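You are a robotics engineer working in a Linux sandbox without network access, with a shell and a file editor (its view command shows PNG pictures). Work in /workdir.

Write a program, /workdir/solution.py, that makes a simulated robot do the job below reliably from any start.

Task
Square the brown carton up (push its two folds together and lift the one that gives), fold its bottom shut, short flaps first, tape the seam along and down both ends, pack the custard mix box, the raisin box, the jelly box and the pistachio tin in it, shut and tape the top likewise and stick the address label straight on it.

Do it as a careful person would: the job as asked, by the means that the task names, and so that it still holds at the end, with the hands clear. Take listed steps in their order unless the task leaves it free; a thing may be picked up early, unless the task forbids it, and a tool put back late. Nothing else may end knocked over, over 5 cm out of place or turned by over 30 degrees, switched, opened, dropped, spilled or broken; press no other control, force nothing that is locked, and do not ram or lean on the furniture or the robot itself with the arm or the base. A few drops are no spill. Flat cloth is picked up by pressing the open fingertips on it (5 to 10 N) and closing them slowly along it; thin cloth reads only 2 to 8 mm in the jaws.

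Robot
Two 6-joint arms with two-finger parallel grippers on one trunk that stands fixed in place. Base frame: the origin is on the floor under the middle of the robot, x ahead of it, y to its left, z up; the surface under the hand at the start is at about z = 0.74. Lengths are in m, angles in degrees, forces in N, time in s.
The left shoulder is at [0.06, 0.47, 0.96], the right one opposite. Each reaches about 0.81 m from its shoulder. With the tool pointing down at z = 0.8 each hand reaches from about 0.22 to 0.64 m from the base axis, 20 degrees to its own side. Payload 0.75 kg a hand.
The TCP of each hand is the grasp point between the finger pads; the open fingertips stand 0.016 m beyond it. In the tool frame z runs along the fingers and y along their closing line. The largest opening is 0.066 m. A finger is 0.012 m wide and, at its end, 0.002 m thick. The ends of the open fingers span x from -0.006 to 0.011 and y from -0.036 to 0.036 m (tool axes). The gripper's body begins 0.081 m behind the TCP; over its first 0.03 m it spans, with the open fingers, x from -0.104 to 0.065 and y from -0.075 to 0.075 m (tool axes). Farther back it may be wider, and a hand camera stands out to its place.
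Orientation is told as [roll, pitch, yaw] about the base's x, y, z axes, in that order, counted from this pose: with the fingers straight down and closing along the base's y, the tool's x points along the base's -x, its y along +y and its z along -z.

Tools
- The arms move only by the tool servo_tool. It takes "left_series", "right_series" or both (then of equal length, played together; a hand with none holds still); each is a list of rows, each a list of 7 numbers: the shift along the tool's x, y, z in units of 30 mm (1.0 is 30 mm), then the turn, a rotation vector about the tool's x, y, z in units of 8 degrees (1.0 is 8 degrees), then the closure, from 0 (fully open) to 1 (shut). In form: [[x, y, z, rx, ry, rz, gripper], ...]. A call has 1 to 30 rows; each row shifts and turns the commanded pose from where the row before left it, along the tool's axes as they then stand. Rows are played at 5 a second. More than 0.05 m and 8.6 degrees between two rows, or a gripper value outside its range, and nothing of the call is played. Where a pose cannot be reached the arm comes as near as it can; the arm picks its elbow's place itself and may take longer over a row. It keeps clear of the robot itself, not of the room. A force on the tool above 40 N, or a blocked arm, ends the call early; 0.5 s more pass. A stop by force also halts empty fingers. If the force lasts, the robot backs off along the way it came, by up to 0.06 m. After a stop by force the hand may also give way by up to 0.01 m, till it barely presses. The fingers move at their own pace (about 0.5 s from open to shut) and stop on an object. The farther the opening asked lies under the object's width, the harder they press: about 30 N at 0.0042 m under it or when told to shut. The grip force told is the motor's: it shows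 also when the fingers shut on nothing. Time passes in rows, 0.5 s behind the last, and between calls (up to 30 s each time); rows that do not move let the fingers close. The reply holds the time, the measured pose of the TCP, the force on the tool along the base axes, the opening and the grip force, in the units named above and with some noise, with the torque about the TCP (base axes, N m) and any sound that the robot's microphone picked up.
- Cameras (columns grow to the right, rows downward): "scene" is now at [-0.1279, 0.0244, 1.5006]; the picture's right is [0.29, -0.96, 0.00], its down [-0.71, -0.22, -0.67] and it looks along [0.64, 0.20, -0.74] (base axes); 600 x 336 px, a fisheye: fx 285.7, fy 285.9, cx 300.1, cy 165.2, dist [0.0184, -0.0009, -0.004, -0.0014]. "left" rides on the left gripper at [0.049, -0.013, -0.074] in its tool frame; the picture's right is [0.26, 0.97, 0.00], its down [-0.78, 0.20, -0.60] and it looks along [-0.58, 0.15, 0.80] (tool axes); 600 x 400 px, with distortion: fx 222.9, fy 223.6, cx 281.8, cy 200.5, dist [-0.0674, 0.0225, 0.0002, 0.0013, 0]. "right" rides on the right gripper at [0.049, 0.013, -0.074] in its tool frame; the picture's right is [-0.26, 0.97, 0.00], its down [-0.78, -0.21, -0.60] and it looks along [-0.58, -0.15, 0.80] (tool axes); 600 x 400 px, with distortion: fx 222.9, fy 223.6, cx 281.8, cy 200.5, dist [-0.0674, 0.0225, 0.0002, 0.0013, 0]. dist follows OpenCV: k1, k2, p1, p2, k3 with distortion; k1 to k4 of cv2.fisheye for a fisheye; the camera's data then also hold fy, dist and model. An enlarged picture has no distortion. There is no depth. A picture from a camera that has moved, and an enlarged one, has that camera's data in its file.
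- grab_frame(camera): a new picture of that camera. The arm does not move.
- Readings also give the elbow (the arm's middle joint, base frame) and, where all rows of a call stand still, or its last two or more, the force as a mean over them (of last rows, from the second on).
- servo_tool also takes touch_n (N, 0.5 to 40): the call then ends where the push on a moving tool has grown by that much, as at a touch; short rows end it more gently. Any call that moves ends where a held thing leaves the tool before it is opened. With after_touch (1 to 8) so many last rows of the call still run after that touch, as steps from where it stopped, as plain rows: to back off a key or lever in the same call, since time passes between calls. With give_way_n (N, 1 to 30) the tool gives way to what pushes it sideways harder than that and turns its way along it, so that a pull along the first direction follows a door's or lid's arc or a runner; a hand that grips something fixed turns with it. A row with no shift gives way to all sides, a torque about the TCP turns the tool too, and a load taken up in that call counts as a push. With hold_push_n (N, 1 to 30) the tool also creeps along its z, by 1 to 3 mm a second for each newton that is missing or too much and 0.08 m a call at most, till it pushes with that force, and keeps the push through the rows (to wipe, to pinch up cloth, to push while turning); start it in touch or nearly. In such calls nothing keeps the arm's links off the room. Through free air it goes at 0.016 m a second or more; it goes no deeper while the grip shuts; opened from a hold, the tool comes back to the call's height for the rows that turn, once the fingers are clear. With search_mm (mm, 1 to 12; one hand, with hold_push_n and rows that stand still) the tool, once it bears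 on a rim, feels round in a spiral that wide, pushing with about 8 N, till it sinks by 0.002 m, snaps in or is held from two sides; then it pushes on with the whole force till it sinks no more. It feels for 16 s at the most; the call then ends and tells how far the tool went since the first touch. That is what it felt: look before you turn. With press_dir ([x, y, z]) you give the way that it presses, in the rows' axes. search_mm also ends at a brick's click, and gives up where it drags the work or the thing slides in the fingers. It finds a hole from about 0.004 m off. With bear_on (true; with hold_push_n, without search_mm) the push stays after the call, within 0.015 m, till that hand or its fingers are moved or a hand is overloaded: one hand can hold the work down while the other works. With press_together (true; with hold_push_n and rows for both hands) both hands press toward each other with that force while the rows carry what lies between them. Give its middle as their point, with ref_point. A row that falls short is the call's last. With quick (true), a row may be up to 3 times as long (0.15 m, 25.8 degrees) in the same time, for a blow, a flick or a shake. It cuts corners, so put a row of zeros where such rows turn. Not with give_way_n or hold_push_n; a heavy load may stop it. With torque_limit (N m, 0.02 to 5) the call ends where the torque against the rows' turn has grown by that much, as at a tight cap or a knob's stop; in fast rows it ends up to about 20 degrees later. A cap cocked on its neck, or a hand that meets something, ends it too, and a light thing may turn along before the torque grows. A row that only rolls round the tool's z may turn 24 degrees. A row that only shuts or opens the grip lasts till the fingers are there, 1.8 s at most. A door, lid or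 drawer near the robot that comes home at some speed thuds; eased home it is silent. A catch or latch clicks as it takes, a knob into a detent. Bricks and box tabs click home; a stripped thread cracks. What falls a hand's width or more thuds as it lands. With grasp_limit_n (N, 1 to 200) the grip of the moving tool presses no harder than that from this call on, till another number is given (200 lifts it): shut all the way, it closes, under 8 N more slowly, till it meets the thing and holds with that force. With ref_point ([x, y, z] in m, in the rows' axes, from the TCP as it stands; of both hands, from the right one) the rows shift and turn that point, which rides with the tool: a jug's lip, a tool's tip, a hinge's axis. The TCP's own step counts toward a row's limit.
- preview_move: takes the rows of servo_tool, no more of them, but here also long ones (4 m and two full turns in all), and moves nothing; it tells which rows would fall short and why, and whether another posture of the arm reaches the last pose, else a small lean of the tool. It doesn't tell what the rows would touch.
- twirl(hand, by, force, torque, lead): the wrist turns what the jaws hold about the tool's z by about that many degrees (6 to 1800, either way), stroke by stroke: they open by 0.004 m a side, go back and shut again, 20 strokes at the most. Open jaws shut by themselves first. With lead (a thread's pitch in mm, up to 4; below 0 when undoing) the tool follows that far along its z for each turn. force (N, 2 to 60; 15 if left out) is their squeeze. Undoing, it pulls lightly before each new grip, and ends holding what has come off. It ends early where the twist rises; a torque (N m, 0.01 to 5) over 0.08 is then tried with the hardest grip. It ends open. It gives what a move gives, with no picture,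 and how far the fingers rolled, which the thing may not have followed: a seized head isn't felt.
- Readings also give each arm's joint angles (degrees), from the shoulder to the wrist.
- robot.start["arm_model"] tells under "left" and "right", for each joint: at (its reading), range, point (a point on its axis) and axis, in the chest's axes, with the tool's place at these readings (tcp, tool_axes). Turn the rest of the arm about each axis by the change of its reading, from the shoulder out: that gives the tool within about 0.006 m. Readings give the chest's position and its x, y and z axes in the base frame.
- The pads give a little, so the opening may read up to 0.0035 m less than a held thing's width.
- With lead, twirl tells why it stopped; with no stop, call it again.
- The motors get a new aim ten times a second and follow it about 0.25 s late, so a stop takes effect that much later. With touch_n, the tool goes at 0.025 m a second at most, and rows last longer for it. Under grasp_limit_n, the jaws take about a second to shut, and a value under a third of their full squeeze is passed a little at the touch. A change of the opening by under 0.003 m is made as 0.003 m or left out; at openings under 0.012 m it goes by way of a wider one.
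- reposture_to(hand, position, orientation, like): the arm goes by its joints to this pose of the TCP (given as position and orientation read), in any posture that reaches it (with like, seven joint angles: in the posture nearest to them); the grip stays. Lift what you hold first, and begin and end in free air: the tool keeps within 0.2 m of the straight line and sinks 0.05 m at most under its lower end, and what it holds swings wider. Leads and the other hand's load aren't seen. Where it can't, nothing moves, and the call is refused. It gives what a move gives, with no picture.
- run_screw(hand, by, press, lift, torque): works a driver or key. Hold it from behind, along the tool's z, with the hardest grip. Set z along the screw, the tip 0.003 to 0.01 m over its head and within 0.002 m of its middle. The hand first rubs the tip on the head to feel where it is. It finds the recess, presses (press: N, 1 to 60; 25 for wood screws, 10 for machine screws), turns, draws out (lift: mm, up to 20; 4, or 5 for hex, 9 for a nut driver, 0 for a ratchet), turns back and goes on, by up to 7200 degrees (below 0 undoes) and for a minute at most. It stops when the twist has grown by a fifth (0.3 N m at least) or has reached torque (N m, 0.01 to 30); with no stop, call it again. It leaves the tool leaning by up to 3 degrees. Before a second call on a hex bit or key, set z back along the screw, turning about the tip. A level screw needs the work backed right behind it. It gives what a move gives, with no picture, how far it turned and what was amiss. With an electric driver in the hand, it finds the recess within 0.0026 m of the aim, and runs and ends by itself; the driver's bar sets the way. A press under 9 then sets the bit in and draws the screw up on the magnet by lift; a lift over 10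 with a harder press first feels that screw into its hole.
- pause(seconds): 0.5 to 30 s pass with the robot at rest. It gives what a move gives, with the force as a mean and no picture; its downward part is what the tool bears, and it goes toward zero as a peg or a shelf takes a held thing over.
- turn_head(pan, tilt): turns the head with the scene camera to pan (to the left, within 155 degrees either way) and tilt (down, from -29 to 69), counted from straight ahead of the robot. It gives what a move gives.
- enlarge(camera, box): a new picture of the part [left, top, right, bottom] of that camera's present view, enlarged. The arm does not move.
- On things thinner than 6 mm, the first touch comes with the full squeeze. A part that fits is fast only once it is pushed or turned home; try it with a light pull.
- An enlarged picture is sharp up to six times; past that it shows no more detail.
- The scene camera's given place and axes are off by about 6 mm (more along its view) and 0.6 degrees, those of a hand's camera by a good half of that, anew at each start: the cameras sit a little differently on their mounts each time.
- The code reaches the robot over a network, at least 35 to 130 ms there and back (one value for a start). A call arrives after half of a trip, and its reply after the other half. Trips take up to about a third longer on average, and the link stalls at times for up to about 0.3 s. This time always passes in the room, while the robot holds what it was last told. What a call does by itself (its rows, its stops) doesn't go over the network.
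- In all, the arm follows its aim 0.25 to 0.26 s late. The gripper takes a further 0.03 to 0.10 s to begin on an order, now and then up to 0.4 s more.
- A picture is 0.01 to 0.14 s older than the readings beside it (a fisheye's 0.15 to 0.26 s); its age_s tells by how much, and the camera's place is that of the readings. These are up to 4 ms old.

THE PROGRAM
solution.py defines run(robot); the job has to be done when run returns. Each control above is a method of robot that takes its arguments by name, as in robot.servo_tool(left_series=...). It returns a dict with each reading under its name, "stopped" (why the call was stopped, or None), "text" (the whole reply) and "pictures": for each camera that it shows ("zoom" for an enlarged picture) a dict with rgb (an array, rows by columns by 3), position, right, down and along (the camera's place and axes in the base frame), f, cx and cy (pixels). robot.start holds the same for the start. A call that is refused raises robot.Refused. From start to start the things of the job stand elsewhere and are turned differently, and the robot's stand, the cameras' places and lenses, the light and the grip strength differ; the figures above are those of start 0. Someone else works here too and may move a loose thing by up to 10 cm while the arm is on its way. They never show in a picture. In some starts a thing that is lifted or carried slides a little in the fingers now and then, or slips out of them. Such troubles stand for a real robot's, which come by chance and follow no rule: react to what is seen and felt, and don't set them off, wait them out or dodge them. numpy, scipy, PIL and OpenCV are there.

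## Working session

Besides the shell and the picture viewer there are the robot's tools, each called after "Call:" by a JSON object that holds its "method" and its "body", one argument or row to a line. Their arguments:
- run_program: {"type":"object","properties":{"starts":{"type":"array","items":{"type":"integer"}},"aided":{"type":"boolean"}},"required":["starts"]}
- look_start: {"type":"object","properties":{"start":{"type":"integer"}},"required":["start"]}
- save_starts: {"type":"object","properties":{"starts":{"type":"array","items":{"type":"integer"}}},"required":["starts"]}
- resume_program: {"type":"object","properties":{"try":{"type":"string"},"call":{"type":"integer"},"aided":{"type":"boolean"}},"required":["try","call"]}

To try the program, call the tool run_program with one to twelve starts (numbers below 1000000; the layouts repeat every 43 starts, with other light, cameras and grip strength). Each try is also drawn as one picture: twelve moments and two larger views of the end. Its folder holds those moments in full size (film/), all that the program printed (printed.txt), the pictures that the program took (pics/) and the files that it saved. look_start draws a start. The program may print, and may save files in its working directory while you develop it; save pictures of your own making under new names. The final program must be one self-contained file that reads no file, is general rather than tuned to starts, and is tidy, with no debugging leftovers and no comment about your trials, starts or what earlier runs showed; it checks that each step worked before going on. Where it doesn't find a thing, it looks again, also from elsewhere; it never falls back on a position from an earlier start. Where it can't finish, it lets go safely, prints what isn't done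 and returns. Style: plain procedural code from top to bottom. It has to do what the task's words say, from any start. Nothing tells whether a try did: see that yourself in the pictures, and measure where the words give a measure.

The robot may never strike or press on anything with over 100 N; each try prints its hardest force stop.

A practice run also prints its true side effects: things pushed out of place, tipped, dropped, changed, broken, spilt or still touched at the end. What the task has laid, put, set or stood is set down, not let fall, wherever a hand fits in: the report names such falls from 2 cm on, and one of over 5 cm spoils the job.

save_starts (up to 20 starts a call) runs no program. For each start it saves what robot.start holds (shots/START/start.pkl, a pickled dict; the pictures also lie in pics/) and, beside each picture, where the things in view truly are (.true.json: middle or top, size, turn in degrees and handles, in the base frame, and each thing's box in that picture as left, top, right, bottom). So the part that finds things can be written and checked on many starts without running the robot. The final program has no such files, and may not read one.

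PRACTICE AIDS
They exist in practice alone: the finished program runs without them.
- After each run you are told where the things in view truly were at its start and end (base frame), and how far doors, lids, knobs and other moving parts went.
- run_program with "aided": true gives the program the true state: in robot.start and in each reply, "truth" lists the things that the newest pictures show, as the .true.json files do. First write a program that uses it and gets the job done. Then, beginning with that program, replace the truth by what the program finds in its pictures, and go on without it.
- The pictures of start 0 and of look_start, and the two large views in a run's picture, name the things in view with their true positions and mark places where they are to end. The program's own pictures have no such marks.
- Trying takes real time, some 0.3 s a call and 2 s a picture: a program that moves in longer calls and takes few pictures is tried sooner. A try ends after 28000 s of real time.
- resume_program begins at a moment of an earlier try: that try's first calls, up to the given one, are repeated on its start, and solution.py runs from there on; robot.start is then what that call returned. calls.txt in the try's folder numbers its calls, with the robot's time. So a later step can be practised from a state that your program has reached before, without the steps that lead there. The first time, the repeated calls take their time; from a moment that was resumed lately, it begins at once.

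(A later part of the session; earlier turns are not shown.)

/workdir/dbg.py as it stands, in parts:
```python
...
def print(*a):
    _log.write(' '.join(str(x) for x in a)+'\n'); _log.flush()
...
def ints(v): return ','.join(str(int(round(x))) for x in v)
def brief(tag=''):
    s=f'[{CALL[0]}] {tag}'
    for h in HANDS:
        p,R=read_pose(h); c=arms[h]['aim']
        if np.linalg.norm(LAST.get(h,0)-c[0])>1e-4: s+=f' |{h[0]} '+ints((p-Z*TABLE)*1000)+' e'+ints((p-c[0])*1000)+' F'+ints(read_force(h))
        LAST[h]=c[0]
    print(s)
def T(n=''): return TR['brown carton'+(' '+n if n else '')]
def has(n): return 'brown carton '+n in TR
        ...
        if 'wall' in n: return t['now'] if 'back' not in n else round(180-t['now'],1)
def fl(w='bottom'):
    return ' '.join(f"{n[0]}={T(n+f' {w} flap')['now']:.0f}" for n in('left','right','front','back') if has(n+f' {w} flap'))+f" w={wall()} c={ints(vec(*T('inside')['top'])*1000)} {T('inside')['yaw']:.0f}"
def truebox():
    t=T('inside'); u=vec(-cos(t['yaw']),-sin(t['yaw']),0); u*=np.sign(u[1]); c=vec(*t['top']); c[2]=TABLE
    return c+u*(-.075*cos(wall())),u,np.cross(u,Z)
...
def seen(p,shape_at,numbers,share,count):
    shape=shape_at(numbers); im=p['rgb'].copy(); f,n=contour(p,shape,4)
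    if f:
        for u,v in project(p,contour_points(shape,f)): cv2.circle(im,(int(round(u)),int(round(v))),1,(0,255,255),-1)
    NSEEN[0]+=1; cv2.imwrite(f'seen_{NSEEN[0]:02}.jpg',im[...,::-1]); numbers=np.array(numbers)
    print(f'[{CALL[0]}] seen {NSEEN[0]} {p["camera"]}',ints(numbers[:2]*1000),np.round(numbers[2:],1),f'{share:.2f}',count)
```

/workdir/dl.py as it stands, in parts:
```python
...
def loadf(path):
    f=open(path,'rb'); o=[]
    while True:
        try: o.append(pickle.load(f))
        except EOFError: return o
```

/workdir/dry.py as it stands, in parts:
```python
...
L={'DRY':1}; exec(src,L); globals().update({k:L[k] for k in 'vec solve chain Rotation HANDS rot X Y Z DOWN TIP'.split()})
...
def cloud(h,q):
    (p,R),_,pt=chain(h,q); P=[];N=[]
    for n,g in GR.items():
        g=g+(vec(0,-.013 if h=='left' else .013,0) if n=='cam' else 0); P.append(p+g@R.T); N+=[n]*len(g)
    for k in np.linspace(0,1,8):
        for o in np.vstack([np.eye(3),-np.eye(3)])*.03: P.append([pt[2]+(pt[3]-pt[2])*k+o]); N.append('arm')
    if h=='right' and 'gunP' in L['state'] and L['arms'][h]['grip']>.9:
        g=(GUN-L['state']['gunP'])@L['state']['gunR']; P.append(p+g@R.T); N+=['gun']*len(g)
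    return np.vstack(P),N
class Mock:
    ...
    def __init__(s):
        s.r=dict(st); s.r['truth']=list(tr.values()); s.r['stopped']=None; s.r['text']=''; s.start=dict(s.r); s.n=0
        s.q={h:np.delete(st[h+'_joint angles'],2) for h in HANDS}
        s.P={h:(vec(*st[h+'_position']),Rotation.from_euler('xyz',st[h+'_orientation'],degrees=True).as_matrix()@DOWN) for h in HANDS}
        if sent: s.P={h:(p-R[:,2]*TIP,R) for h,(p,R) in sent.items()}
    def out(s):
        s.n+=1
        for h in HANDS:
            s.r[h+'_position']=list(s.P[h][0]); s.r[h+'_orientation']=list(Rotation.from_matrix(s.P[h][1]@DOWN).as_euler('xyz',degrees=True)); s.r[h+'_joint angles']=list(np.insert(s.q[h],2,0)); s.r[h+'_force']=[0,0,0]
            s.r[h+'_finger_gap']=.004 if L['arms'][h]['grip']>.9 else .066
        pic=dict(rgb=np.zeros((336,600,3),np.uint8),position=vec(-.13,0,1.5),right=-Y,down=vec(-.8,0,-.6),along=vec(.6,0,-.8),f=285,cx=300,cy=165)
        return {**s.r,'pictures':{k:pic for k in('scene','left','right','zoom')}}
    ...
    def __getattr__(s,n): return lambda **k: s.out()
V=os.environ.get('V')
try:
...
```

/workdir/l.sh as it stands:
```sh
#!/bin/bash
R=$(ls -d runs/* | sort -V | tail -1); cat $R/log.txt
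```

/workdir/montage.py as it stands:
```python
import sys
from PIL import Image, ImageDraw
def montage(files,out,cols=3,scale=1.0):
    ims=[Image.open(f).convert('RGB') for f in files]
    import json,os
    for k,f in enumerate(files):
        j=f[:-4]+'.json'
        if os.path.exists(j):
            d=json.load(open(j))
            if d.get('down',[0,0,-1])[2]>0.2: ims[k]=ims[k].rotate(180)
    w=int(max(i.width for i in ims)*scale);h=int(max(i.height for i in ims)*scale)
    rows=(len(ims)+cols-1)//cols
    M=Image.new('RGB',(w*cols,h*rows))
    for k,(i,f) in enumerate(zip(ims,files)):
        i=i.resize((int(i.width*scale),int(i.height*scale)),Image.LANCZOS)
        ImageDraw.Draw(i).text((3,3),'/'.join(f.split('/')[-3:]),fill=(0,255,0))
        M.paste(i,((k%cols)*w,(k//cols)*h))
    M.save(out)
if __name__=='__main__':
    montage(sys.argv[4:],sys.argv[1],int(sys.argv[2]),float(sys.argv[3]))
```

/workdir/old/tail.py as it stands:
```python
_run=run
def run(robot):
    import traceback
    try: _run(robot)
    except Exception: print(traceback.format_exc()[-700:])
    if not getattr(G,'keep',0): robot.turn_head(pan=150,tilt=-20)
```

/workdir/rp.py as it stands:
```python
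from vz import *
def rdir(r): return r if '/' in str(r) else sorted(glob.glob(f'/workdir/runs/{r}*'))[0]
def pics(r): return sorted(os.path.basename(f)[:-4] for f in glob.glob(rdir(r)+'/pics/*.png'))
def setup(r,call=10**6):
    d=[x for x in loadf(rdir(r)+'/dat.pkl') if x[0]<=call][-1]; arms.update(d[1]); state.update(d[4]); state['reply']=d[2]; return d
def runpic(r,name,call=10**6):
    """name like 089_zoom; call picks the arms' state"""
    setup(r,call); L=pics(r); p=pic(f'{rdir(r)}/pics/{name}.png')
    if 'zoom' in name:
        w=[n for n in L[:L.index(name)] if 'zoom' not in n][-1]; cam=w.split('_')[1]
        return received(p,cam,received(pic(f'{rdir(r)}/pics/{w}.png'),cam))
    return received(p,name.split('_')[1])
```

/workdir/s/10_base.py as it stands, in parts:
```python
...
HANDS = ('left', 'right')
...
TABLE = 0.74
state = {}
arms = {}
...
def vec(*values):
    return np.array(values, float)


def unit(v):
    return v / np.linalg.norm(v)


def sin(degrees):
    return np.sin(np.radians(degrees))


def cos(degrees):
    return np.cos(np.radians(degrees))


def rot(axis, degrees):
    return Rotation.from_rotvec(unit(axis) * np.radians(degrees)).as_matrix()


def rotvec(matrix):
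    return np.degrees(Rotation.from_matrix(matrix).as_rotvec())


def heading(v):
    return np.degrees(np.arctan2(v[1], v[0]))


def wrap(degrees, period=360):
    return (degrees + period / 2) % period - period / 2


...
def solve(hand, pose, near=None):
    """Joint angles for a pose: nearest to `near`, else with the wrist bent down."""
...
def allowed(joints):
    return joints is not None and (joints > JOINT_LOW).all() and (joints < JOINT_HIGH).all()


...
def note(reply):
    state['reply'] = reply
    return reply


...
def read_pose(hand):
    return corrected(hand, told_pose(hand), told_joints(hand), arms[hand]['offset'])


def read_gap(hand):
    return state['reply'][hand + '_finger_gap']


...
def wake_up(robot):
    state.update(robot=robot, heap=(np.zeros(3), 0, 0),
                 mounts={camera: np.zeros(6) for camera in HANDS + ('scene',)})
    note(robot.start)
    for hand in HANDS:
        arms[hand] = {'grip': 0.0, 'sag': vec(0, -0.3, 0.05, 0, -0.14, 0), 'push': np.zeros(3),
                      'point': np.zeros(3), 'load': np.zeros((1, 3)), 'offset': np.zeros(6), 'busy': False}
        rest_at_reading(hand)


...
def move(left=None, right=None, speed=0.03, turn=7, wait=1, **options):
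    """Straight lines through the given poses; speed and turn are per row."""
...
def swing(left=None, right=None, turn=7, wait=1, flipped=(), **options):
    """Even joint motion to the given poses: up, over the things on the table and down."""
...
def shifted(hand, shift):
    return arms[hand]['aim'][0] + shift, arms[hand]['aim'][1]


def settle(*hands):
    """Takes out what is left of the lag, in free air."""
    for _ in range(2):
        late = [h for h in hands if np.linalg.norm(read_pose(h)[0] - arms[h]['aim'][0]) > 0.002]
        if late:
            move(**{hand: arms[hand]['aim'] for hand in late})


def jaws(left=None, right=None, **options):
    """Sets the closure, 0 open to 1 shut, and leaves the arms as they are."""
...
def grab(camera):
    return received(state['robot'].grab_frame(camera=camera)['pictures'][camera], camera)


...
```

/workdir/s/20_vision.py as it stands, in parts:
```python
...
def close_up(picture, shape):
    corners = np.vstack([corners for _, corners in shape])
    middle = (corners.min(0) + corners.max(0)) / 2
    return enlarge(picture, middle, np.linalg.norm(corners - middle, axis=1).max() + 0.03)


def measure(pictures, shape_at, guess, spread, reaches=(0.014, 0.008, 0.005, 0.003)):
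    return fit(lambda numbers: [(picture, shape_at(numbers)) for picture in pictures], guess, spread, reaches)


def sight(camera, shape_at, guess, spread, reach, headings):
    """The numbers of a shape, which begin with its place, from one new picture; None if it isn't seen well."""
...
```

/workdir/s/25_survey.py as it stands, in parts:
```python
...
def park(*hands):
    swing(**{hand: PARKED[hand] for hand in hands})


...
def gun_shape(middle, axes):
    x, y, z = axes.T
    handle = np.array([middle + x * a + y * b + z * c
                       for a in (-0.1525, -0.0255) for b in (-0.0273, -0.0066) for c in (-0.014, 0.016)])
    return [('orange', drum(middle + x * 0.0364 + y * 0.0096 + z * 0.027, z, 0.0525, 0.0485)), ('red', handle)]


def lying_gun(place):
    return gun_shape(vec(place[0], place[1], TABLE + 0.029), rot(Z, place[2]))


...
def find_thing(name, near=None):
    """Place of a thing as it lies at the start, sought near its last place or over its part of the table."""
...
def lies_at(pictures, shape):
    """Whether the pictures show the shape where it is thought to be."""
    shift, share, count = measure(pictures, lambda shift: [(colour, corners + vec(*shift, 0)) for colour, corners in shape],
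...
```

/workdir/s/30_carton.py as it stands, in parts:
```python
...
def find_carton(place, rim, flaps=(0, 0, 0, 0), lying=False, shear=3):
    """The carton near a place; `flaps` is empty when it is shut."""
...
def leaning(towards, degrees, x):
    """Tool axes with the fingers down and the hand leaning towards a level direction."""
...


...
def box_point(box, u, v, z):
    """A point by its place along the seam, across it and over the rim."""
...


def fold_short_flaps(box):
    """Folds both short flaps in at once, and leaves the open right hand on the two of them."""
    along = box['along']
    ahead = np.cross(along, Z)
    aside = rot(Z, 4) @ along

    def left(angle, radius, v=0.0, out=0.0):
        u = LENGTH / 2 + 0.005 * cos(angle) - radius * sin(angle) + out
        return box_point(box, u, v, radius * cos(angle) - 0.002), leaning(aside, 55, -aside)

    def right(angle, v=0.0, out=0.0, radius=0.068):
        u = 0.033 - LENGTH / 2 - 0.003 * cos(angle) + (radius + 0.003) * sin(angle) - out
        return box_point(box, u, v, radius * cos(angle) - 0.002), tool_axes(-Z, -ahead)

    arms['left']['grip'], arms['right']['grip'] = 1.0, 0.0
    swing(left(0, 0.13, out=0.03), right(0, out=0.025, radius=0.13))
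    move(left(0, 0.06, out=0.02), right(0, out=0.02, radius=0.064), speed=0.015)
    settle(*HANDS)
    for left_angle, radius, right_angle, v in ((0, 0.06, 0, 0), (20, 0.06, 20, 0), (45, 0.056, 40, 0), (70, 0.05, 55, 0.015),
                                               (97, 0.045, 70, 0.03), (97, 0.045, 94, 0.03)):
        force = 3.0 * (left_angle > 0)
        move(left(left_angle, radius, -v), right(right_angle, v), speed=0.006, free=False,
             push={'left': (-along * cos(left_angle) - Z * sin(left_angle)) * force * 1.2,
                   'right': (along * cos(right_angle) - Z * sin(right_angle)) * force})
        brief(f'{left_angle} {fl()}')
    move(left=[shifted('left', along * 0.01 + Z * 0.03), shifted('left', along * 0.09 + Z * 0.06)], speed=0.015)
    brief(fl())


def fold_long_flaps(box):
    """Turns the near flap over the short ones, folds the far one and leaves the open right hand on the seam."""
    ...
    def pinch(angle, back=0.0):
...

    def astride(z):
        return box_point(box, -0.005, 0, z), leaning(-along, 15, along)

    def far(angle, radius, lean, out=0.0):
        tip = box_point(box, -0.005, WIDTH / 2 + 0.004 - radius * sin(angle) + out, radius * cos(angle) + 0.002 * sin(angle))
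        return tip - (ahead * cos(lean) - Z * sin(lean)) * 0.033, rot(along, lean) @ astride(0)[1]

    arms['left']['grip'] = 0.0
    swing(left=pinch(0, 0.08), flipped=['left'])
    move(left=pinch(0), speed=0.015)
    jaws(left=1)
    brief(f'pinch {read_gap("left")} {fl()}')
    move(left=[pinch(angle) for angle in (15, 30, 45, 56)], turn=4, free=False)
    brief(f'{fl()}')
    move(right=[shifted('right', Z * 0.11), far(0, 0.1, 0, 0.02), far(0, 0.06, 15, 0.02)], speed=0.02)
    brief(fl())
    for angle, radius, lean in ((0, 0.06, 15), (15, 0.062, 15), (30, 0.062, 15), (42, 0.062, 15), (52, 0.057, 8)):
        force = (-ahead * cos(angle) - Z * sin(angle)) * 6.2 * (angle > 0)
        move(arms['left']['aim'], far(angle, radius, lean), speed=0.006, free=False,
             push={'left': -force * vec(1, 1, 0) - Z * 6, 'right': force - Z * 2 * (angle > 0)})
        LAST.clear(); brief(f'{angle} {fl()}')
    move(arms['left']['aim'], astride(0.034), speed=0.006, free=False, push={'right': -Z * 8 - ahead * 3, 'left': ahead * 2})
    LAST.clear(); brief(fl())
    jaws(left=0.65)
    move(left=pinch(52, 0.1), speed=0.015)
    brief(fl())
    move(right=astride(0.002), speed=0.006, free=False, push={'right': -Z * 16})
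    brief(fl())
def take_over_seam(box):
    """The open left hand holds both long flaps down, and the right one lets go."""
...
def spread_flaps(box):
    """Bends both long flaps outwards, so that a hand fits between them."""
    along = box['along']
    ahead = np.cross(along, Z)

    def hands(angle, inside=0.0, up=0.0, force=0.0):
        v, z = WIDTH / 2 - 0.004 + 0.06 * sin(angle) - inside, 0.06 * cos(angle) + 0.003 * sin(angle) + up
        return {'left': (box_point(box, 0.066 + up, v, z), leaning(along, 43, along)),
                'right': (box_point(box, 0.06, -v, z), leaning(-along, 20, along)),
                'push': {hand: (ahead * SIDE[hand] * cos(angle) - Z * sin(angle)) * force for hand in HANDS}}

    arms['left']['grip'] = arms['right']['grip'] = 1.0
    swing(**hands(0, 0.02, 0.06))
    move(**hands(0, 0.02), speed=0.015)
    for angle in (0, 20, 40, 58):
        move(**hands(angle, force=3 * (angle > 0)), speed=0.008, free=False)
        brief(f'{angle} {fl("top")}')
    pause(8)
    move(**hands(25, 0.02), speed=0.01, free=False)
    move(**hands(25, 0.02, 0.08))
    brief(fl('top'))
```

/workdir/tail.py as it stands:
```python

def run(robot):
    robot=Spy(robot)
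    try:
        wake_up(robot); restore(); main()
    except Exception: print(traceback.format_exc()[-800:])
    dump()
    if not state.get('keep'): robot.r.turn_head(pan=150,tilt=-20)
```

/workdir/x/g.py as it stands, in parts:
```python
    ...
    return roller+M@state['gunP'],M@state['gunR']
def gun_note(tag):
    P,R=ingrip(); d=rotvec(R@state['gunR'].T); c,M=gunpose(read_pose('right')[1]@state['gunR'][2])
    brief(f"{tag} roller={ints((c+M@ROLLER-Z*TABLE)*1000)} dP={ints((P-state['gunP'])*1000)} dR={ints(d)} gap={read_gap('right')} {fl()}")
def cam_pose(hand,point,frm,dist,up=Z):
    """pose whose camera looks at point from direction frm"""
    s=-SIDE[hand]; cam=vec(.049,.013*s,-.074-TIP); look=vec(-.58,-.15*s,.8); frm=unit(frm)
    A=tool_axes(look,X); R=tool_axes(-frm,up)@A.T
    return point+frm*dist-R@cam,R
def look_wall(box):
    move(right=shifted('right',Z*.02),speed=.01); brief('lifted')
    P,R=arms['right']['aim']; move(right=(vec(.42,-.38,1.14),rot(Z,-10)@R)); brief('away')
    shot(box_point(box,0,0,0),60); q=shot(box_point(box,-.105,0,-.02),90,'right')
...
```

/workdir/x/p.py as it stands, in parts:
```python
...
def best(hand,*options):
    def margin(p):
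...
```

View /workdir/v/m.png

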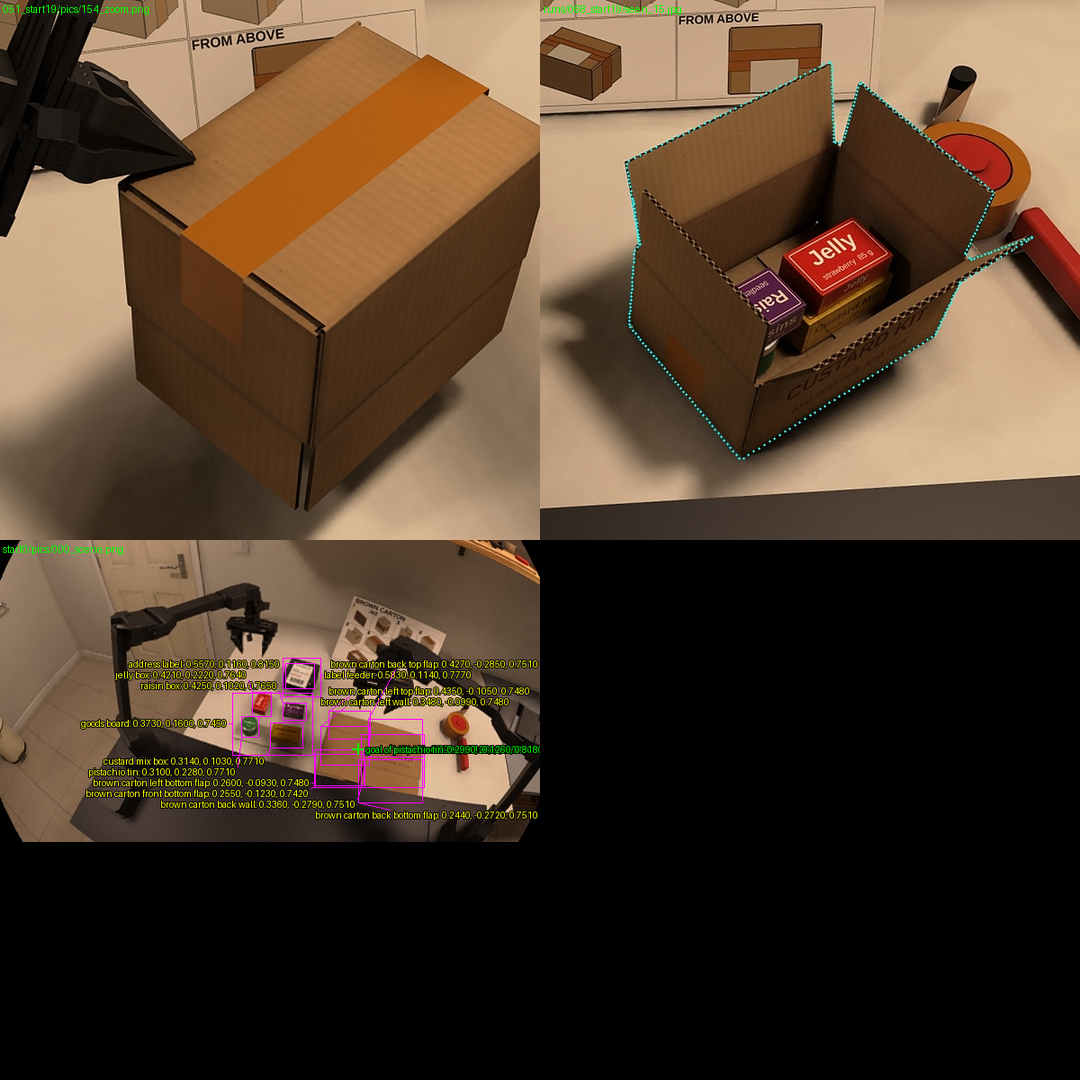

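```bash
cd /workdir && cat > s/40_tape.py <<'EOF'
# ---------------------------------------------------------------- taping
# The gun's axes: x from the handle to the roller, z along the roll's axle.

ROLLER, GUN_GRIP = vec(0.1415, -0.0505, 0), vec(-0.04, -0.017, -0.019)
GUN_HAND = leaning(-X, 4, X)
GUN_OUTLINE = np.array([(x, y, z) for x, y in ((0.15, -0.06), (0.08, 0.04), (0.03, 0.062), (-0.153, -0.03))
                        for z in (-0.029, 0.029)])


def held_gun(numbers):
    """The gun's middle and axes in the tool's axes, from how it has turned and slid in the fingers."""
    axes = GUN_HAND.T @ Rotation.from_rotvec(np.radians(numbers[:3])).as_matrix()
    return -axes @ (GUN_GRIP + numbers[3:]), axes


def gun_grip(place):
    middle, axes = vec(place[0], place[1], TABLE + 0.029), rot(Z, place[2])
    tips = middle + axes @ GUN_GRIP
    for skew in (0, 3, -3, 6, -6, 9, -9, 12, -12):
        hand = rot(Z, skew) @ axes @ GUN_HAND
        postures = [solve('right', (tips + Z * up, hand)) for up in (0, 0.1, 0.2)]
        if all(allowed(q) and abs(q[5] - postures[0][5]) < 90 and abs(q[5]) < 167 for q in postures):
            return tips, hand
    raise RuntimeError('the tape gun lies out of reach')


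def take_gun():
    place = state['places']['tape gun']
    arms['right']['grip'] = 0.0
    for _ in range(6):
        tips, axes = gun_grip(place)
        swing(right=(tips + Z * 0.11, axes), wait=3)
        near = sight('right', lying_gun, place, (0.01, 0.01, 5), 0.06, place[2] + np.arange(-30, 31, 6))
        if near is None:
            park('right')
            place = find_thing('tape gun', place)
            continue
        place, before = near, tips
        tips, axes = gun_grip(place)
        if np.linalg.norm(tips - before) > 0.02 or abs(solve('right', (tips, axes))[5] - arms['right']['joints'][5]) > 30:
            continue
        move(right=(tips + Z * 0.05, axes), speed=0.015)
        settle('right')
        if lies_at([grab('right')], lying_gun(place)) and move(right=(tips, axes), speed=0.006, touch_n=8):
            jaws(right=1, grasp_limit_n=200)
            brief(f'gun {read_gap("right")}')
            if 0.016 < read_gap('right') < 0.028:
                state['places']['tape gun'] = place
                move(right=(tips + Z * 0.02, axes), speed=0.005)
                move(right=(tips + Z * 0.2, axes), speed=0.02)
                hold_gun(vec(0, 45, 0, 0, 0, 0))
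                return
            jaws(right=0)
        move(right=shifted('right', Z * 0.08), speed=0.015)
    raise RuntimeError('the tape gun cannot be picked up')


def hold_gun(numbers):
    middle, axes = held_gun(numbers)
    state['gun'] = numbers
    arms['right'].update(point=middle + axes @ ROLLER, load=middle + GUN_OUTLINE @ axes.T)


def measure_gun():
    """Sees how the gun sits in the fingers."""
    tips, hand = read_pose('right')

    def shape_at(numbers):
        middle, axes = held_gun(numbers)
        return gun_shape(tips + hand @ middle, hand @ axes)

    pictures = [close_up(grab('scene'), shape_at(state['gun'])), grab('right')]
    spread = (2, 8, 2, 0.006, 0.001, 0.004)
    numbers, share, count = max((measure(pictures, shape_at, state['gun'] + vec(0, more, 0, 0, 0, 0), spread)
                                 for more in (-10, 0, 10)), key=lambda found: found[2])
    for p in pictures: seen(p, shape_at, numbers, share, count)
    if share < 0.3:
        raise RuntimeError('the tape gun is not seen in the hand')
    hold_gun(numbers)


def gun_at(box, u, z, lean):
    """The hand's pose with the roller over the seam and the handle leaning along it."""
    down = -Z * cos(lean) - box['along'] * sin(lean)
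    axle = np.cross(Z, box['along'])
    axes = np.column_stack([down, np.cross(axle, down), axle]) @ held_gun(state['gun'])[1].T
    return box_point(box, u, 0, z) - axes @ arms['right']['point'], axes


def roll(box, u, z, lean, push=np.zeros(3), speed=0.006):
    """Leads the roller there, and gives the sounds that were heard."""
    state['heard'] = ''
    if not move(right=gun_at(box, u, z, lean), speed=speed, free=False, push={'right': push}):
        raise RuntimeError('the tape gun was stopped on the carton')
    gun_note(f'{u} {z} {state["heard"]}')
    return state['heard']


def hold_corner(box):
    """The left hand makes way for the gun and presses on the far left corner instead."""
    way = rot(Z, -38) @ box['along']

    def corner(z, out=0.0):
        return box_point(box, 0.06, 0.06, z) + way * out, leaning(way, 62, way) @ rot(Z, -110)

    move(left=shifted('left', Z * 0.012), speed=0.004, free=False)
    arms['left']['grip'] = 0.85
    move(left=[corner(0.03, 0.03), corner(0.015)], speed=0.015)
    move(left=corner(0.003), speed=0.005, free=False, push={'left': -Z * 20})


def lay_tape(box):
    """Rolls tape up the right end, along the seam and down the left end, and cuts it there."""
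    along = box['along']
    move(right=(vec(0.38, -0.47, TABLE + 0.3), arms['right']['aim'][1]))
    swing(right=gun_at(box, -0.21, 0.03, -20), turn=8, wait=3)
    measure_gun()
    gun_note('hang')
    move(right=gun_at(box, -0.14, -0.046, -35), speed=0.02)
    settle('right')
    roll(box, -0.122, -0.046, -35, along * 3, 0.005)
    for force in (6, 8, 10, 12):
        roll(box, -0.122, -0.046, -35, along * force, 0.005)
        if 'rip' in roll(box, -0.122, -0.028, -35, along * force, 0.005):
            break
    else:
        raise RuntimeError('the tape does not stick to the right end')
    for u, z, lean, push in ((-0.122, 0, -35, along * force), (-0.118, 0.016, -30, along * 4), (-0.112, 0.028, -22, along),
                             (-0.096, 0.026, -15, 0 * Z), (-0.096, 0.015, -10, -Z * 8),
                             (-0.07, 0.015, -5, along - Z * 8), (-0.03, 0.015, 0, along - Z * 8)):
        roll(box, u, z, lean, push)
    hold_corner(box)
    for u, z, lean, push in ((0.02, 0.015, 20, along - Z * 8), (0.06, 0.015, 35, along - Z * 8), (0.096, 0.015, 48, along - Z * 8),
                             (0.11, 0.017, 52, -Z * 2), (0.127, 0.012, 52, 0 * Z), (0.127, 0.002, 52, 0 * Z)):
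        roll(box, u, z, lean, push)
    for force in (8, 10, 12, 14):
        roll(box, 0.122, 0, 52, -along * force, 0.004)
        if 'rip' in roll(box, 0.122, -0.02, 52, -along * force, 0.004):
            break
    else:
        raise RuntimeError('the tape does not stick to the left end')
    roll(box, 0.122, -0.044, 52, -along * force, 0.004)
    if not any('snap' in roll(box, 0.122, -0.044, lean, -along * 5, 0.004) for lean in (40, 28, 18, 8)):
        raise RuntimeError('the tape is not cut')
    roll(box, 0.15, -0.04, 35)
    move(right=[gun_at(box, 0.17, 0.04, 20), gun_at(box, 0.1, 0.1, 0), gun_at(box, -0.2, 0.1, -10)], speed=0.02)


def put_gun_back():
    """Sets the gun's nose on the table and lowers the handle."""
    tips, axes = gun_grip(state['places']['tape gun'])
    forward = unit(axes[:, 0] * vec(1, 1, 0))
    nose = vec(*(tips + forward * 0.19)[:2], TABLE)

    def lowered(angle, up=0.0):
        return nose + rot(np.cross(Z, forward), angle) @ (tips - nose) + Z * up, axes

    swing(right=(vec(0.38, -0.47, TABLE + 0.3), axes), turn=8)
    move(right=lowered(50, 0.03))
    move(right=[lowered(angle) for angle in (50, 40, 30, 20, 10, 0)], speed=0.01, free=False)
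    jaws(right=0)
    arms['right'].update(point=np.zeros(3), load=np.zeros((1, 3)))
    move(right=shifted('right', Z * 0.13))
EOF
python3 - <<'EOF'
s=open('s/10_base.py').read()
s=s.replace("""    state['reply'] = reply
""","""    state.update(reply=reply, heard=state['heard'] + reply.get('heard', ''))
""")
s=s.replace("state.update(robot=robot, heap","state.update(robot=robot, heard='', heap")
open('s/10_base.py','w').write(s)
s=open('s/30_carton.py').read()
s=s.replace("""    swing(left=pinch(0, 0.08), flipped=['left'])
    move(left=pinch(0), speed=0.015)
    jaws(left=1)
""","""    far_open, near_open = box['flaps'][2:]
    swing(left=pinch(near_open, 0.08), flipped=['left'])
    move(left=pinch(near_open), speed=0.015)
    jaws(left=1, grasp_limit_n=200)
""")
s=s.replace("[pinch(angle) for angle in (15, 30, 45, 56)]","[pinch(angle) for angle in np.linspace(near_open, 56, 7)]")
s=s.replace("far(0, 0.1, 0, 0.02), far(0, 0.06, 15, 0.02)]","far(far_open, 0.1, 0, 0.02), far(far_open, 0.06, 15, 0.02)]")
s=s.replace("in ((0, 0.06, 15), (15, 0.062, 15),","in ((far_open, 0.06, 15), (far_open / 2 + 8, 0.06, 15), (15, 0.062, 15),")
s=s.replace("* 6.2 * (angle > 0)","* 6.2 * (angle > far_open)").replace("force - Z * 2 * (angle > 0)","force - Z * 2 * (angle > 10)")
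s=s.replace("{fl()}","{fl(box)}").replace("brief(fl())","brief(fl(box))").replace('{fl("top")}','{fl(box)}').replace("fl('top')","fl(box)")
open('s/30_carton.py','w').write(s)
s=open('dbg.py').read()
s=s.replace("def fl(w='bottom'):\n","def fl(w='bottom'):\n    if isinstance(w,dict): w='top' if w['rim']<.15 else 'bottom'\n    if not has('inside'): return ''\n")
s+='''
def gun_note(tag):
    if 'red tape gun' not in TR or 'box' not in state: return brief(tag)
    t=TR['red tape gun']; c=vec(*t['centre']); d=unit(c-vec(*t['handles'][0])); P,R=read_pose('right'); hint=R@held_gun(state['gun'])[1][:,2]; best=None
    for a in np.arange(0,360,.5):
        n=rot(d,a)@unit(np.cross(d,X+Y*.1)); gx=rot(n,-10.3)@d
        e=abs(np.degrees(np.arccos(np.clip(n[2],-1,1)))-t['tilt'])+2*(1-n@hint)+abs(wrap(heading(gx)-t['yaw'],180))*.02
        if best is None or e<best[0]: best=(e,np.column_stack([gx,np.cross(n,gx),n]))
    M=best[1]; b,u,a=truebox(); o=c+M@ROLLER-b-Z*state['box']['rim']; e=P-arms['right']['aim'][0]; E=np.array([u,a,Z])
    print(f"[{CALL[0]}] {tag} uvz={ints(E@o*1000)} e={ints(E@e*1000)} dR={ints(rotvec((R@held_gun(state['gun'])[1]).T@M))} c={ints(b[:2]*1000)}")
'''
open('dbg.py','w').write(s)
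s=open('dry.py').read()
s=s.replace("""    if h=='right' and 'gunP' in L['state'] and L['arms'][h]['grip']>.9:
        g=(GUN-L['state']['gunP'])@L['state']['gunR']; P""","""    if h=='right' and L['arms'][h]['point'].any():
        m,A=L['held_gun'](L['state']['gun']); g=m+(GUN+L['ROLLER'])@A.T; P""")
s=s.replace("""=.004 if L['arms'][h]['grip']>.9 else .066""","""=L.get('GAP',.004) if L['arms'][h]['grip']>.9 else .066""")
s=s.replace("s.r['text']='';","s.r['text']=''; s.r['heard']='rip snap';")
s=s.replace("V=os.environ","""def _sight(camera,shape_at,guess,*a): return np.array(guess,float)
L.update(sight=_sight,lies_at=lambda *a:True,measure_gun=lambda:None,gun_note=lambda t:None,grab=lambda c:None,brief=lambda t='':builtins.print('   -',t[:30]) if V else None)
V=os.environ""")
open('dry.py','w').write(s)
EOF
cat > x/a.py <<'EOF'
GAP=.021
def main():
    state['places']['tape gun']=vec(.478,-.43,16)
    box=state['box']=find_carton((.374,-.217,119.7),.11,(0,0,-19,-28))
    fold_short_flaps(box); fold_long_flaps(box); take_over_seam(box); arms['left']['busy']=True; park('right')
    box=state['box']=find_carton(box['place'],.113,()); box['rim']=.11; print(fl(box))
    take_gun(); lay_tape(box); put_gun_back()
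    move(left=shifted('left',Z*.012),speed=.004,free=False); move(left=shifted('left',Z*.08)); arms['left']['busy']=False; park(*HANDS)
    box=state['box']=find_carton(box['place'],.113,()); print(fl('top'))
EOF
./b.py k,a 68 143; python3 dry.py
```

```text
resume 068_start19 321
 line 1379, in main
  File "<string>", line 892, in fold_short_flaps
  File "<string>", line 282, in swing
  File "<string>", line 219, in play
  File "<string>", line 1304, in f
  File "/workdir/dry.py", line 44, in servo_tool
    C={h:cloud(h,s.q[h]) for h in HANDS}
         ~~~~~^^^^^^^^^^
  File "/workdir/dry.py", line 22, in cloud
    m,A=L['held_gun'](L['state']['gun']); g=m+(GUN+L['ROLLER'])@A.T; P.append(p+g@R.T); N+=['gun']*len(g)
                      ~~~~~~~~~~^^^^^^^
KeyError: 'gun'
```

```bash
cd /workdir && sed -i "s/^def main():/def main():\n    arms['right']['point']=np.zeros(3)/" x/a.py && ./b.py k,a 68 143; python3 dry.py
```

```text
resume 068_start19 321
8 {'l': '72 49 70 -61 14 -106', 'r': '38 21 95 -1 64 6'}  PLATFORM left
9 {'l': '72 49 70 -61 14 -106', 'r': '38 23 97 -1 60 6'}  PLATFORM left GAP((0.024), 'cam', 'rail')
10 {'l': '74 27 96 -83 15 -82'}  PLATFORM left
11 {'l': '87 37 95 54 -41 -63'}  SING left 0
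12 {'l': '82 49 74 58 -33 -72'}  PLATFORM left
26 {'l': '68 30 81 -12 26 20'}  SING left 0
34 {'r': '1 19 114 0 42 162'}  ONGUN
35 {'r': '1 26 115 0 34 162'}  ONGUN
36 {'r': '1 26 115 0 34 162'}  ONGUN
37 {'r': '1 23 115 0 37 162'}  ONGUN
38 {'r': '1 4 102 0 69 163'}  ONGUN
44 {'r': '-13 16 106 59 64 -63'}  BOX((-0.032), 'right', 'gun')
45 {'r': '-13 15 105 58 66 -60'}  BOX((-0.032), 'right', 'gun')
46 {'r': '-13 12 102 56 68 -55'}  BOX((-0.027), 'right', 'gun')
59 {'r': '87 33 70 -61 92 43'}  GAP((0.022), 'cam', 'gun')
60 {'r': '88 36 65 -62 93 41'}  GAP((0.022), 'cam', 'gun')
61 {'r': '88 37 66 -62 93 42'}  GAP((0.024), 'cam', 'gun')
62 {'r': '85 36 68 -62 93 38'}  GAP((0.019), 'cam', 'gun')
63 {'r': '85 38 70 -62 92 41'}  GAP((0.018), 'cam', 'gun')
64 {'r': '85 39 72 -62 90 44'}  BOX((-0.034), 'right', 'gun') GAP((0.015), 'cam', 'gun')
65 {'r': '82 27 84 -58 80 50'}  BOX((-0.037), 'right', 'gun') GAP((0.017), 'cam', 'gun')
66 {'r': '84 26 81 -54 78 54'}  GAP((0.017), 'cam', 'gun')
67 {'r': '-9 0 85 32 69 -42'}  GAP((0.02), 'cam', 'gun')
71 {'r': '1 26 115 0 34 162'}  LOW right((-0.136), 'gun')
72 {'r': '1 26 115 0 34 162'}  LOW right((-0.136), 'gun')
73 {'r': '1 9 110 0 56 163'}  ONGUN
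dry ok
```

Call:
{"method": "resume_program", "body": {
  "try": "068_start19",
  "call": 321,
  "aided": true
}}

```text
start 19: the program ran to its end; ended at 902 s after 96 calls; force stops 1, the hardest at 40 N; side effects: kit carton front top is still touched; picture: runs/069_start19/film.png
truly, at the start (base frame, m): brown carton middle [0.397, -0.025, 0.742], turned -90.0 degrees; custard mix box middle [0.288, 0.195, 0.771], turned -87.0 degrees; brown carton inside top [0.35, -0.025, 0.818], turned -90.0 degrees; raisin box middle [0.398, 0.19, 0.765], turned -87.0 degrees; jelly box middle [0.398, 0.31, 0.764], turned -3.0 degrees; pistachio tin middle [0.288, 0.32, 0.771], turned -90.0 degrees; address label middle [0.572, 0.2, 0.815], turned -90.0 degrees; brown carton left bottom flap middle [0.31, 0.005, 0.748], turned to 0.0 degrees (shut 90.0, open 0.0); brown carton front bottom flap middle [0.306, -0.025, 0.742], turned to 0.0 degrees (shut 90.0, open 0.0); brown carton left wall middle [0.397, 0.005, 0.748], turned to 2.0 degrees (shut 90.0, open 0.0); brown carton back bottom flap middle [0.306, -0.175, 0.751], turned to 0.0 degrees (shut 90.0, open 0.0); brown carton back wall middle [0.397, -0.175, 0.751], turned to 178.0 degrees (shut 90.0, open 0.0); brown carton left top flap middle [0.485, 0.005, 0.748], turned to 0.0 degrees (shut 90.0, open 0.0); brown carton front top flap middle [0.489, -0.025, 0.742], turned to 0.0 degrees (shut 90.0, open 0.0); brown carton back top flap middle [0.489, -0.175, 0.751], turned to 0.0 degrees (shut 90.0, open 0.0); goods board middle [0.348, 0.25, 0.745], turned -90.0 degrees
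truly, at the end (base frame, m): brown carton middle [0.443, -0.154, 0.796], turned -61.0 degrees; brown carton left top flap middle [0.342, -0.132, 0.845], turned to 89.7 degrees (shut 90.0, open 0.0); brown carton front top flap middle [0.409, -0.173, 0.849], turned to 89.7 degrees (shut 90.0, open 0.0); brown carton left wall middle [0.324, -0.098, 0.796], turned to 90.0 degrees (shut 90.0, open 0.0); brown carton back top flap middle [0.342, -0.21, 0.848], turned to 90.0 degrees (shut 90.0, open 0.0); brown carton left bottom flap middle [0.343, -0.131, 0.746], turned to 89.7 degrees (shut 90.0, open 0.0); brown carton front bottom flap middle [0.41, -0.173, 0.743], turned to 89.9 degrees (shut 90.0, open 0.0); brown carton right top flap middle [0.409, -0.252, 0.845], turned to 89.7 degrees (shut 90.0, open 0.0); red tape gun middle [0.49, -0.421, 0.769], turned 19.0 degrees; brown carton back wall middle [0.309, -0.229, 0.795], turned to 90.0 degrees (shut 90.0, open 0.0); brown carton right bottom flap middle [0.41, -0.251, 0.746], turned to 89.7 degrees (shut 90.0, open 0.0); brown carton right wall middle [0.428, -0.285, 0.796], turned to 90.0 degrees (shut 90.0, open 0.0); carton leaflet middle [0.748, -0.16, 0.873], turned -90.0 degrees
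truly, parts that move: brown carton left bottom flap turns from 90 (shut) to 0 (open) degrees: 0 at the start, 0 to 89.7 on the way, 89.7 at the end; brown carton front bottom flap turns from 90 (shut) to 0 (open) degrees: 0 at the start, 0 to 90 on the way, 89.9 at the end; brown carton left wall turns from 90 (shut) to 0 (open) degrees: 2 at the start, 2 to 90.1 on the way, 90 at the end; brown carton back bottom flap turns from 90 (shut) to 0 (open) degrees: 0 at the start, 0 to 90 on the way, 90 at the end; brown carton back wall turns from 90 (shut) to 0 (open) degrees: 178 at the start, 90 to 178 on the way, 90 at the end; brown carton left top flap turns from 90 (shut) to 0 (open) degrees: 0 at the start, 0 to 96.7 on the way, 89.7 at the end; brown carton front top flap turns from 90 (shut) to 0 (open) degrees: 0 at the start, -19.9 to 90.3 on the way, 89.7 at the end; brown carton back top flap turns from 90 (shut) to 0 (open) degrees: 0 at the start, -29 to 90.3 on the way, 90 at the end
```

```bash
cd /workdir && ./l.sh | cut -c1-190
```

```text
[2] seen 1 scene 373,-217 [119.8  -0.4  -7.8  -0.3 -18.4 -28.4] 0.87 198
[8] 0 l=4 r=0 f=-20 b=-28 w=90.0 c=373,-217,748 -61 |l 317,-123,170 e-1,-1,2 F-2,5,1 |r 412,-284,176 e1,-2,0 F0,0,-2
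[9] 20 l=20 r=18 f=-20 b=-28 w=90.0 c=373,-217,748 -61 |l 328,-141,165 e-1,-1,0 F-2,8,2 |r 401,-264,172 e2,-3,1 F0,-3,4
[10] 45 l=41 r=39 f=-20 b=-28 w=90.0 c=373,-217,748 -61 |l 337,-159,151 e-2,-2,3 F-3,4,6 |r 390,-244,161 e2,-2,1 F1,-2,4
[11] 70 l=68 r=54 f=-20 b=-28 w=90.0 c=373,-217,748 -61 |l 340,-169,126 e10,4,1 F1,4,7 |r 395,-226,147 e1,-2,0 F-4,-5,3
[12] 97 l=96 r=69 f=-20 b=-28 w=90.0 c=374,-217,748 -61 |l 316,-180,101 e-1,0,-1 F-1,4,5 |r 403,-210,132 e0,-2,0 F-3,-4,3
[13] 97 l=97 r=92 f=-20 b=-28 w=90.0 c=374,-217,748 -61 |r 401,-205,104 e1,-1,1 F1,-1,4
[14] l=92 r=92 f=-20 b=-28 w=90.0 c=374,-217,748 -61 |l 272,-103,162 e-1,0,0 F1,-5,-3
[17] pinch 0.0024 l=93 r=92 f=-20 b=-29 w=90.0 c=374,-217,748 -61 |l 255,-211,150 e0,0,0 F-1,8,3
[18] l=93 r=93 f=-20 b=52 w=90.0 c=373,-218,748 -60 |l 310,-180,137 e2,1,1 F1,0,3
[19] l=87 r=87 f=-20 b=53 w=90.0 c=373,-218,748 -60 |r 454,-179,176 e3,0,1 F-7,-4,-1
[20] -18.399096567407927 l=88 r=87 f=-18 b=57 w=90.0 c=372,-218,748 -61 |l 312,-179,134 e4,2,-2 F2,-1,10 |r 433,-189,171 e0,0,-3 F8,4,0
[21] -1.1995482837039635 l=88 r=88 f=6 b=59 w=90.0 c=372,-218,748 -61 |l 313,-178,132 e5,3,-4 F-6,-1,10 |r 413,-201,175 e-5,-3,-4 F10,5,-2
[22] 15 l=88 r=88 f=22 b=60 w=90.0 c=372,-218,748 -61 |l 313,-178,132 e5,3,-4 F-5,0,9 |r 399,-209,172 e-4,-3,-6 F10,7,-1
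[23] 30 l=88 r=88 f=36 b=60 w=90.0 c=372,-218,748 -61 |l 313,-178,132 e5,3,-4 F-4,-1,9 |r 386,-217,168 e-4,-3,-6 F11,6,1
[24] 42 l=88 r=88 f=48 b=60 w=90.0 c=372,-218,748 -61 |l 313,-178,132 e5,3,-4 F-3,-2,9 |r 377,-222,161 e-3,-3,-5 F10,6,3
[25] 52 l=88 r=88 f=58 b=60 w=90.0 c=372,-218,748 -61 |l 313,-178,132 e5,3,-4 F-2,-3,8 |r 371,-226,148 e-6,-5,-3 F5,2,4
[26] l=88 r=88 f=61 b=58 w=90.0 c=372,-218,748 -61 |l 312,-179,133 e4,2,-3 F-1,-1,4 |r 369,-227,141 e-7,-6,-3 F3,2,5
[28] l=88 r=88 f=61 b=49 w=90.0 c=372,-218,748 -61 |l 276,-89,154 e0,-1,0 F2,-4,-3
[29] l=90 r=90 f=90 b=90 w=90.0 c=372,-218,748 -61 |r 369,-225,110 e-7,-4,-2 F-2,-2,26
[37] seen 2 scene 370,-214 [118.8   0.7] 0.78 98
l=90 r=90 f=90 b=90 w=90.0 c=372,-218,748 -61
[40] seen 3 right 478,-429 [16.2] 0.79 95
  lies [ 0.8 -0.1] 0.79 80
[45] gun 0.0219 |l 338,-155,114 e-1,1,1 F-2,5,23 |r 442,-455,9 e-2,1,-1 F-1,0,3
[53] seen 4 scene 483,45984 [ 0.2  0.  -0.  -0. ] 0.58 118
[53] seen 5 right 483,45984 [ 0.2  0.  -0.  -0. ] 0.58 118
[53] hang uvz=-206,1,28 e=0,0,-4 dR=4,1,0 c=372,-218
   R 57 {'heard': 'rip'}
[57] -0.122 -0.046 rip uvz=-121,-6,-48 e=-5,-1,0 dR=-1,-1,0 c=372,-218
[58] -0.122 -0.046  uvz=-122,-3,-52 e=-1,0,1 dR=0,0,3 c=372,-218
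   R 59 {'heard': 'rip'}
[59] -0.122 -0.028 rip uvz=-121,-7,-39 e=3,-1,0 dR=-1,-1,4 c=372,-218
   R 60 {'heard': 'rip'}
[60] -0.122 0 rip uvz=-122,-10,-12 e=4,-1,0 dR=-1,-1,5 c=372,-218
[61] -0.118 0.016  uvz=-94,-7,18 e=11,2,0 dR=-2,-1,1 c=372,-218
[62] -0.112 0.028  uvz=-103,-6,28 e=0,-1,1 dR=0,-1,1 c=372,-218
[63] -0.096 0.026  uvz=-92,-6,27 e=-3,-1,3 dR=-1,-1,0 c=372,-218
   R 64 {'heard': 'rip'}
[64] -0.096 0.015 rip uvz=-93,-10,12 e=-3,-4,-1 dR=0,-1,-1 c=372,-218
   R 65 {'heard': 'rip'}
[65] -0.07 0.015 rip uvz=-62,-10,12 e=-1,-3,-2 dR=-1,0,0 c=372,-218
   R 66 {'heard': 'rip'}
[66] -0.03 0.015 rip uvz=-20,-10,12 e=-1,-4,-2 dR=-1,0,0 c=372,-218
   R 70 {'heard': 'rip, rip, rip, rip'}
[70] 0.02 0.015 rip, rip, rip, rip uvz=37,-7,12 e=0,0,2 dR=-1,-1,0 c=372,-218
   R 71 {'heard': 'rip, rip'}
[71] 0.06 0.015 rip, rip uvz=73,-2,11 e=0,3,4 dR=0,0,0 c=372,-218
   R 72 {'heard': 'rip'}
[72] 0.096 0.015 rip uvz=121,-6,-3 e=6,0,-4 dR=1,-1,0 c=372,-218
[73] 0.11 0.017  uvz=121,-2,13 e=0,5,5 dR=-1,-1,0 c=372,-218
[74] 0.127 0.012  uvz=135,1,12 e=0,6,8 dR=-1,0,0 c=372,-218
[75] 0.127 0.002  uvz=137,1,2 e=0,6,9 dR=0,-1,0 c=372,-218
[76] 0.122 0  uvz=112,1,7 e=-13,12,8 dR=0,-1,-1 c=372,-218
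[77] 0.122 -0.02  uvz=112,0,6 e=-8,11,23 dR=0,-3,0 c=372,-218
[78] 0.122 0  uvz=109,-1,9 e=-15,12,10 dR=0,-1,-1 c=372,-218
   R 79 {'heard': 'rip'}
[79] 0.122 -0.02 rip uvz=77,2,13 e=-34,23,18 dR=-1,-2,1 c=372,-218
   R 80 {'heard': 'rip'}
[80] 0.122 -0.044 rip uvz=63,-1,13 e=-33,23,21 dR=-1,-4,7 c=372,-218
[81] 0.122 -0.044  uvz=58,-7,14 e=-23,19,23 dR=-8,-6,9 c=372,-218
   R 82 {'heard': 'snap'}
[82] 0.122 -0.044 snap uvz=126,-98,-8 e=-20,10,9 dR=-6,-30,-3 c=372,-218
[83] 0.15 -0.04  uvz=183,-100,-13 e=-2,4,8 dR=-7,-30,-4 c=372,-218
STOP 92 stopped in row 4 (left hand): the arm was blocked (hand on something outside); the commanded pose is now the m
STOP 93 stopped in row 6 (left hand): the force on the tool passed its limit at 40 N (the readings are from after the 
[95] seen 6 scene 376,-190 [118.8  -1.8] 0.77 114
l=90 r=90 f=90 b=90 w=90.0 c=372,-218,748 -61
```

```bash
cd /workdir && tail -8 runs/069*/calls.txt | cut -c1-200; python3 - <<'EOF'
from rp import *
for d in loadf(rdir('069')+'/dat.pkl'):
    if d[0] in (69,70,83,90,91,92,93): r=d[2]; print(d[0],r['left_position'],r['left_finger_gap'],r['left_finger_force'],r['left_force'],r['left_joint angles'],d[1]['left']['aim'][0])
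EOF
python3 montage.py v/m.png 3 0.8 runs/069*/seen_04.jpg runs/069*/seen_05.jpg runs/069*/seen_06.jpg $(ls runs/069*/film/* | tail -3)
```

```text
410 892.3 s servo_tool
411 894.1 s servo_tool
412 895.5 s servo_tool
413 897.1 s servo_tool
414 898.9 s servo_tool
415 899.0 s grab_frame
416 899.2 s enlarge
417 902.3 s turn_head
69 [0.3972, -0.1179, 0.8607] 0.0079 0.1 [-3.4, 6.5, 27.3] [48.7, 55.0, 0.0, 59.9, 73.7, 44.8, 15.0] [ 0.3937 -0.1328  0.853 ]
70 [0.3964, -0.1177, 0.8604] 0.0074 0.0 [-1.1, 3.3, 29.8] [48.7, 55.0, 0.0, 60.0, 73.7, 44.8, 14.4] [ 0.3937 -0.1328  0.853 ]
83 [0.3975, -0.1174, 0.8604] 0.0074 0.0 [-0.4, 2.8, 27.4] [48.6, 55.1, 0.0, 60.0, 73.9, 44.7, 13.8] [ 0.3937 -0.1328  0.853 ]
90 [0.3975, -0.1176, 0.8604] 0.0074 0.0 [-2.2, 3.2, 27.0] [48.7, 55.1, 0.0, 60.0, 74.0, 44.7, 14.0] [ 0.3937 -0.1328  0.853 ]
91 [0.3955, -0.1171, 0.8623] 0.0107 0.5 [5.7, -7.3, -5.6] [48.7, 54.9, 0.0, 59.8, 72.9, 45.4, 16.0] [ 0.3937 -0.1328  0.865 ]
92 [0.3913, -0.1126, 0.8661] 0.0109 0.8 [0.5, 0.5, -0.8] [48.7, 54.5, 0.0, 57.5, 65.3, 48.5, 28.0] [ 0.3897 -0.1255  0.8577]
93 [0.4005, -0.0923, 0.8639] 0.0108 0.5 [-4.2, 6.0, 0.1] [46.9, 52.4, 0.0, 61.0, 64.1, 49.1, 25.7] [ 0.3991 -0.1049  0.8551]
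```

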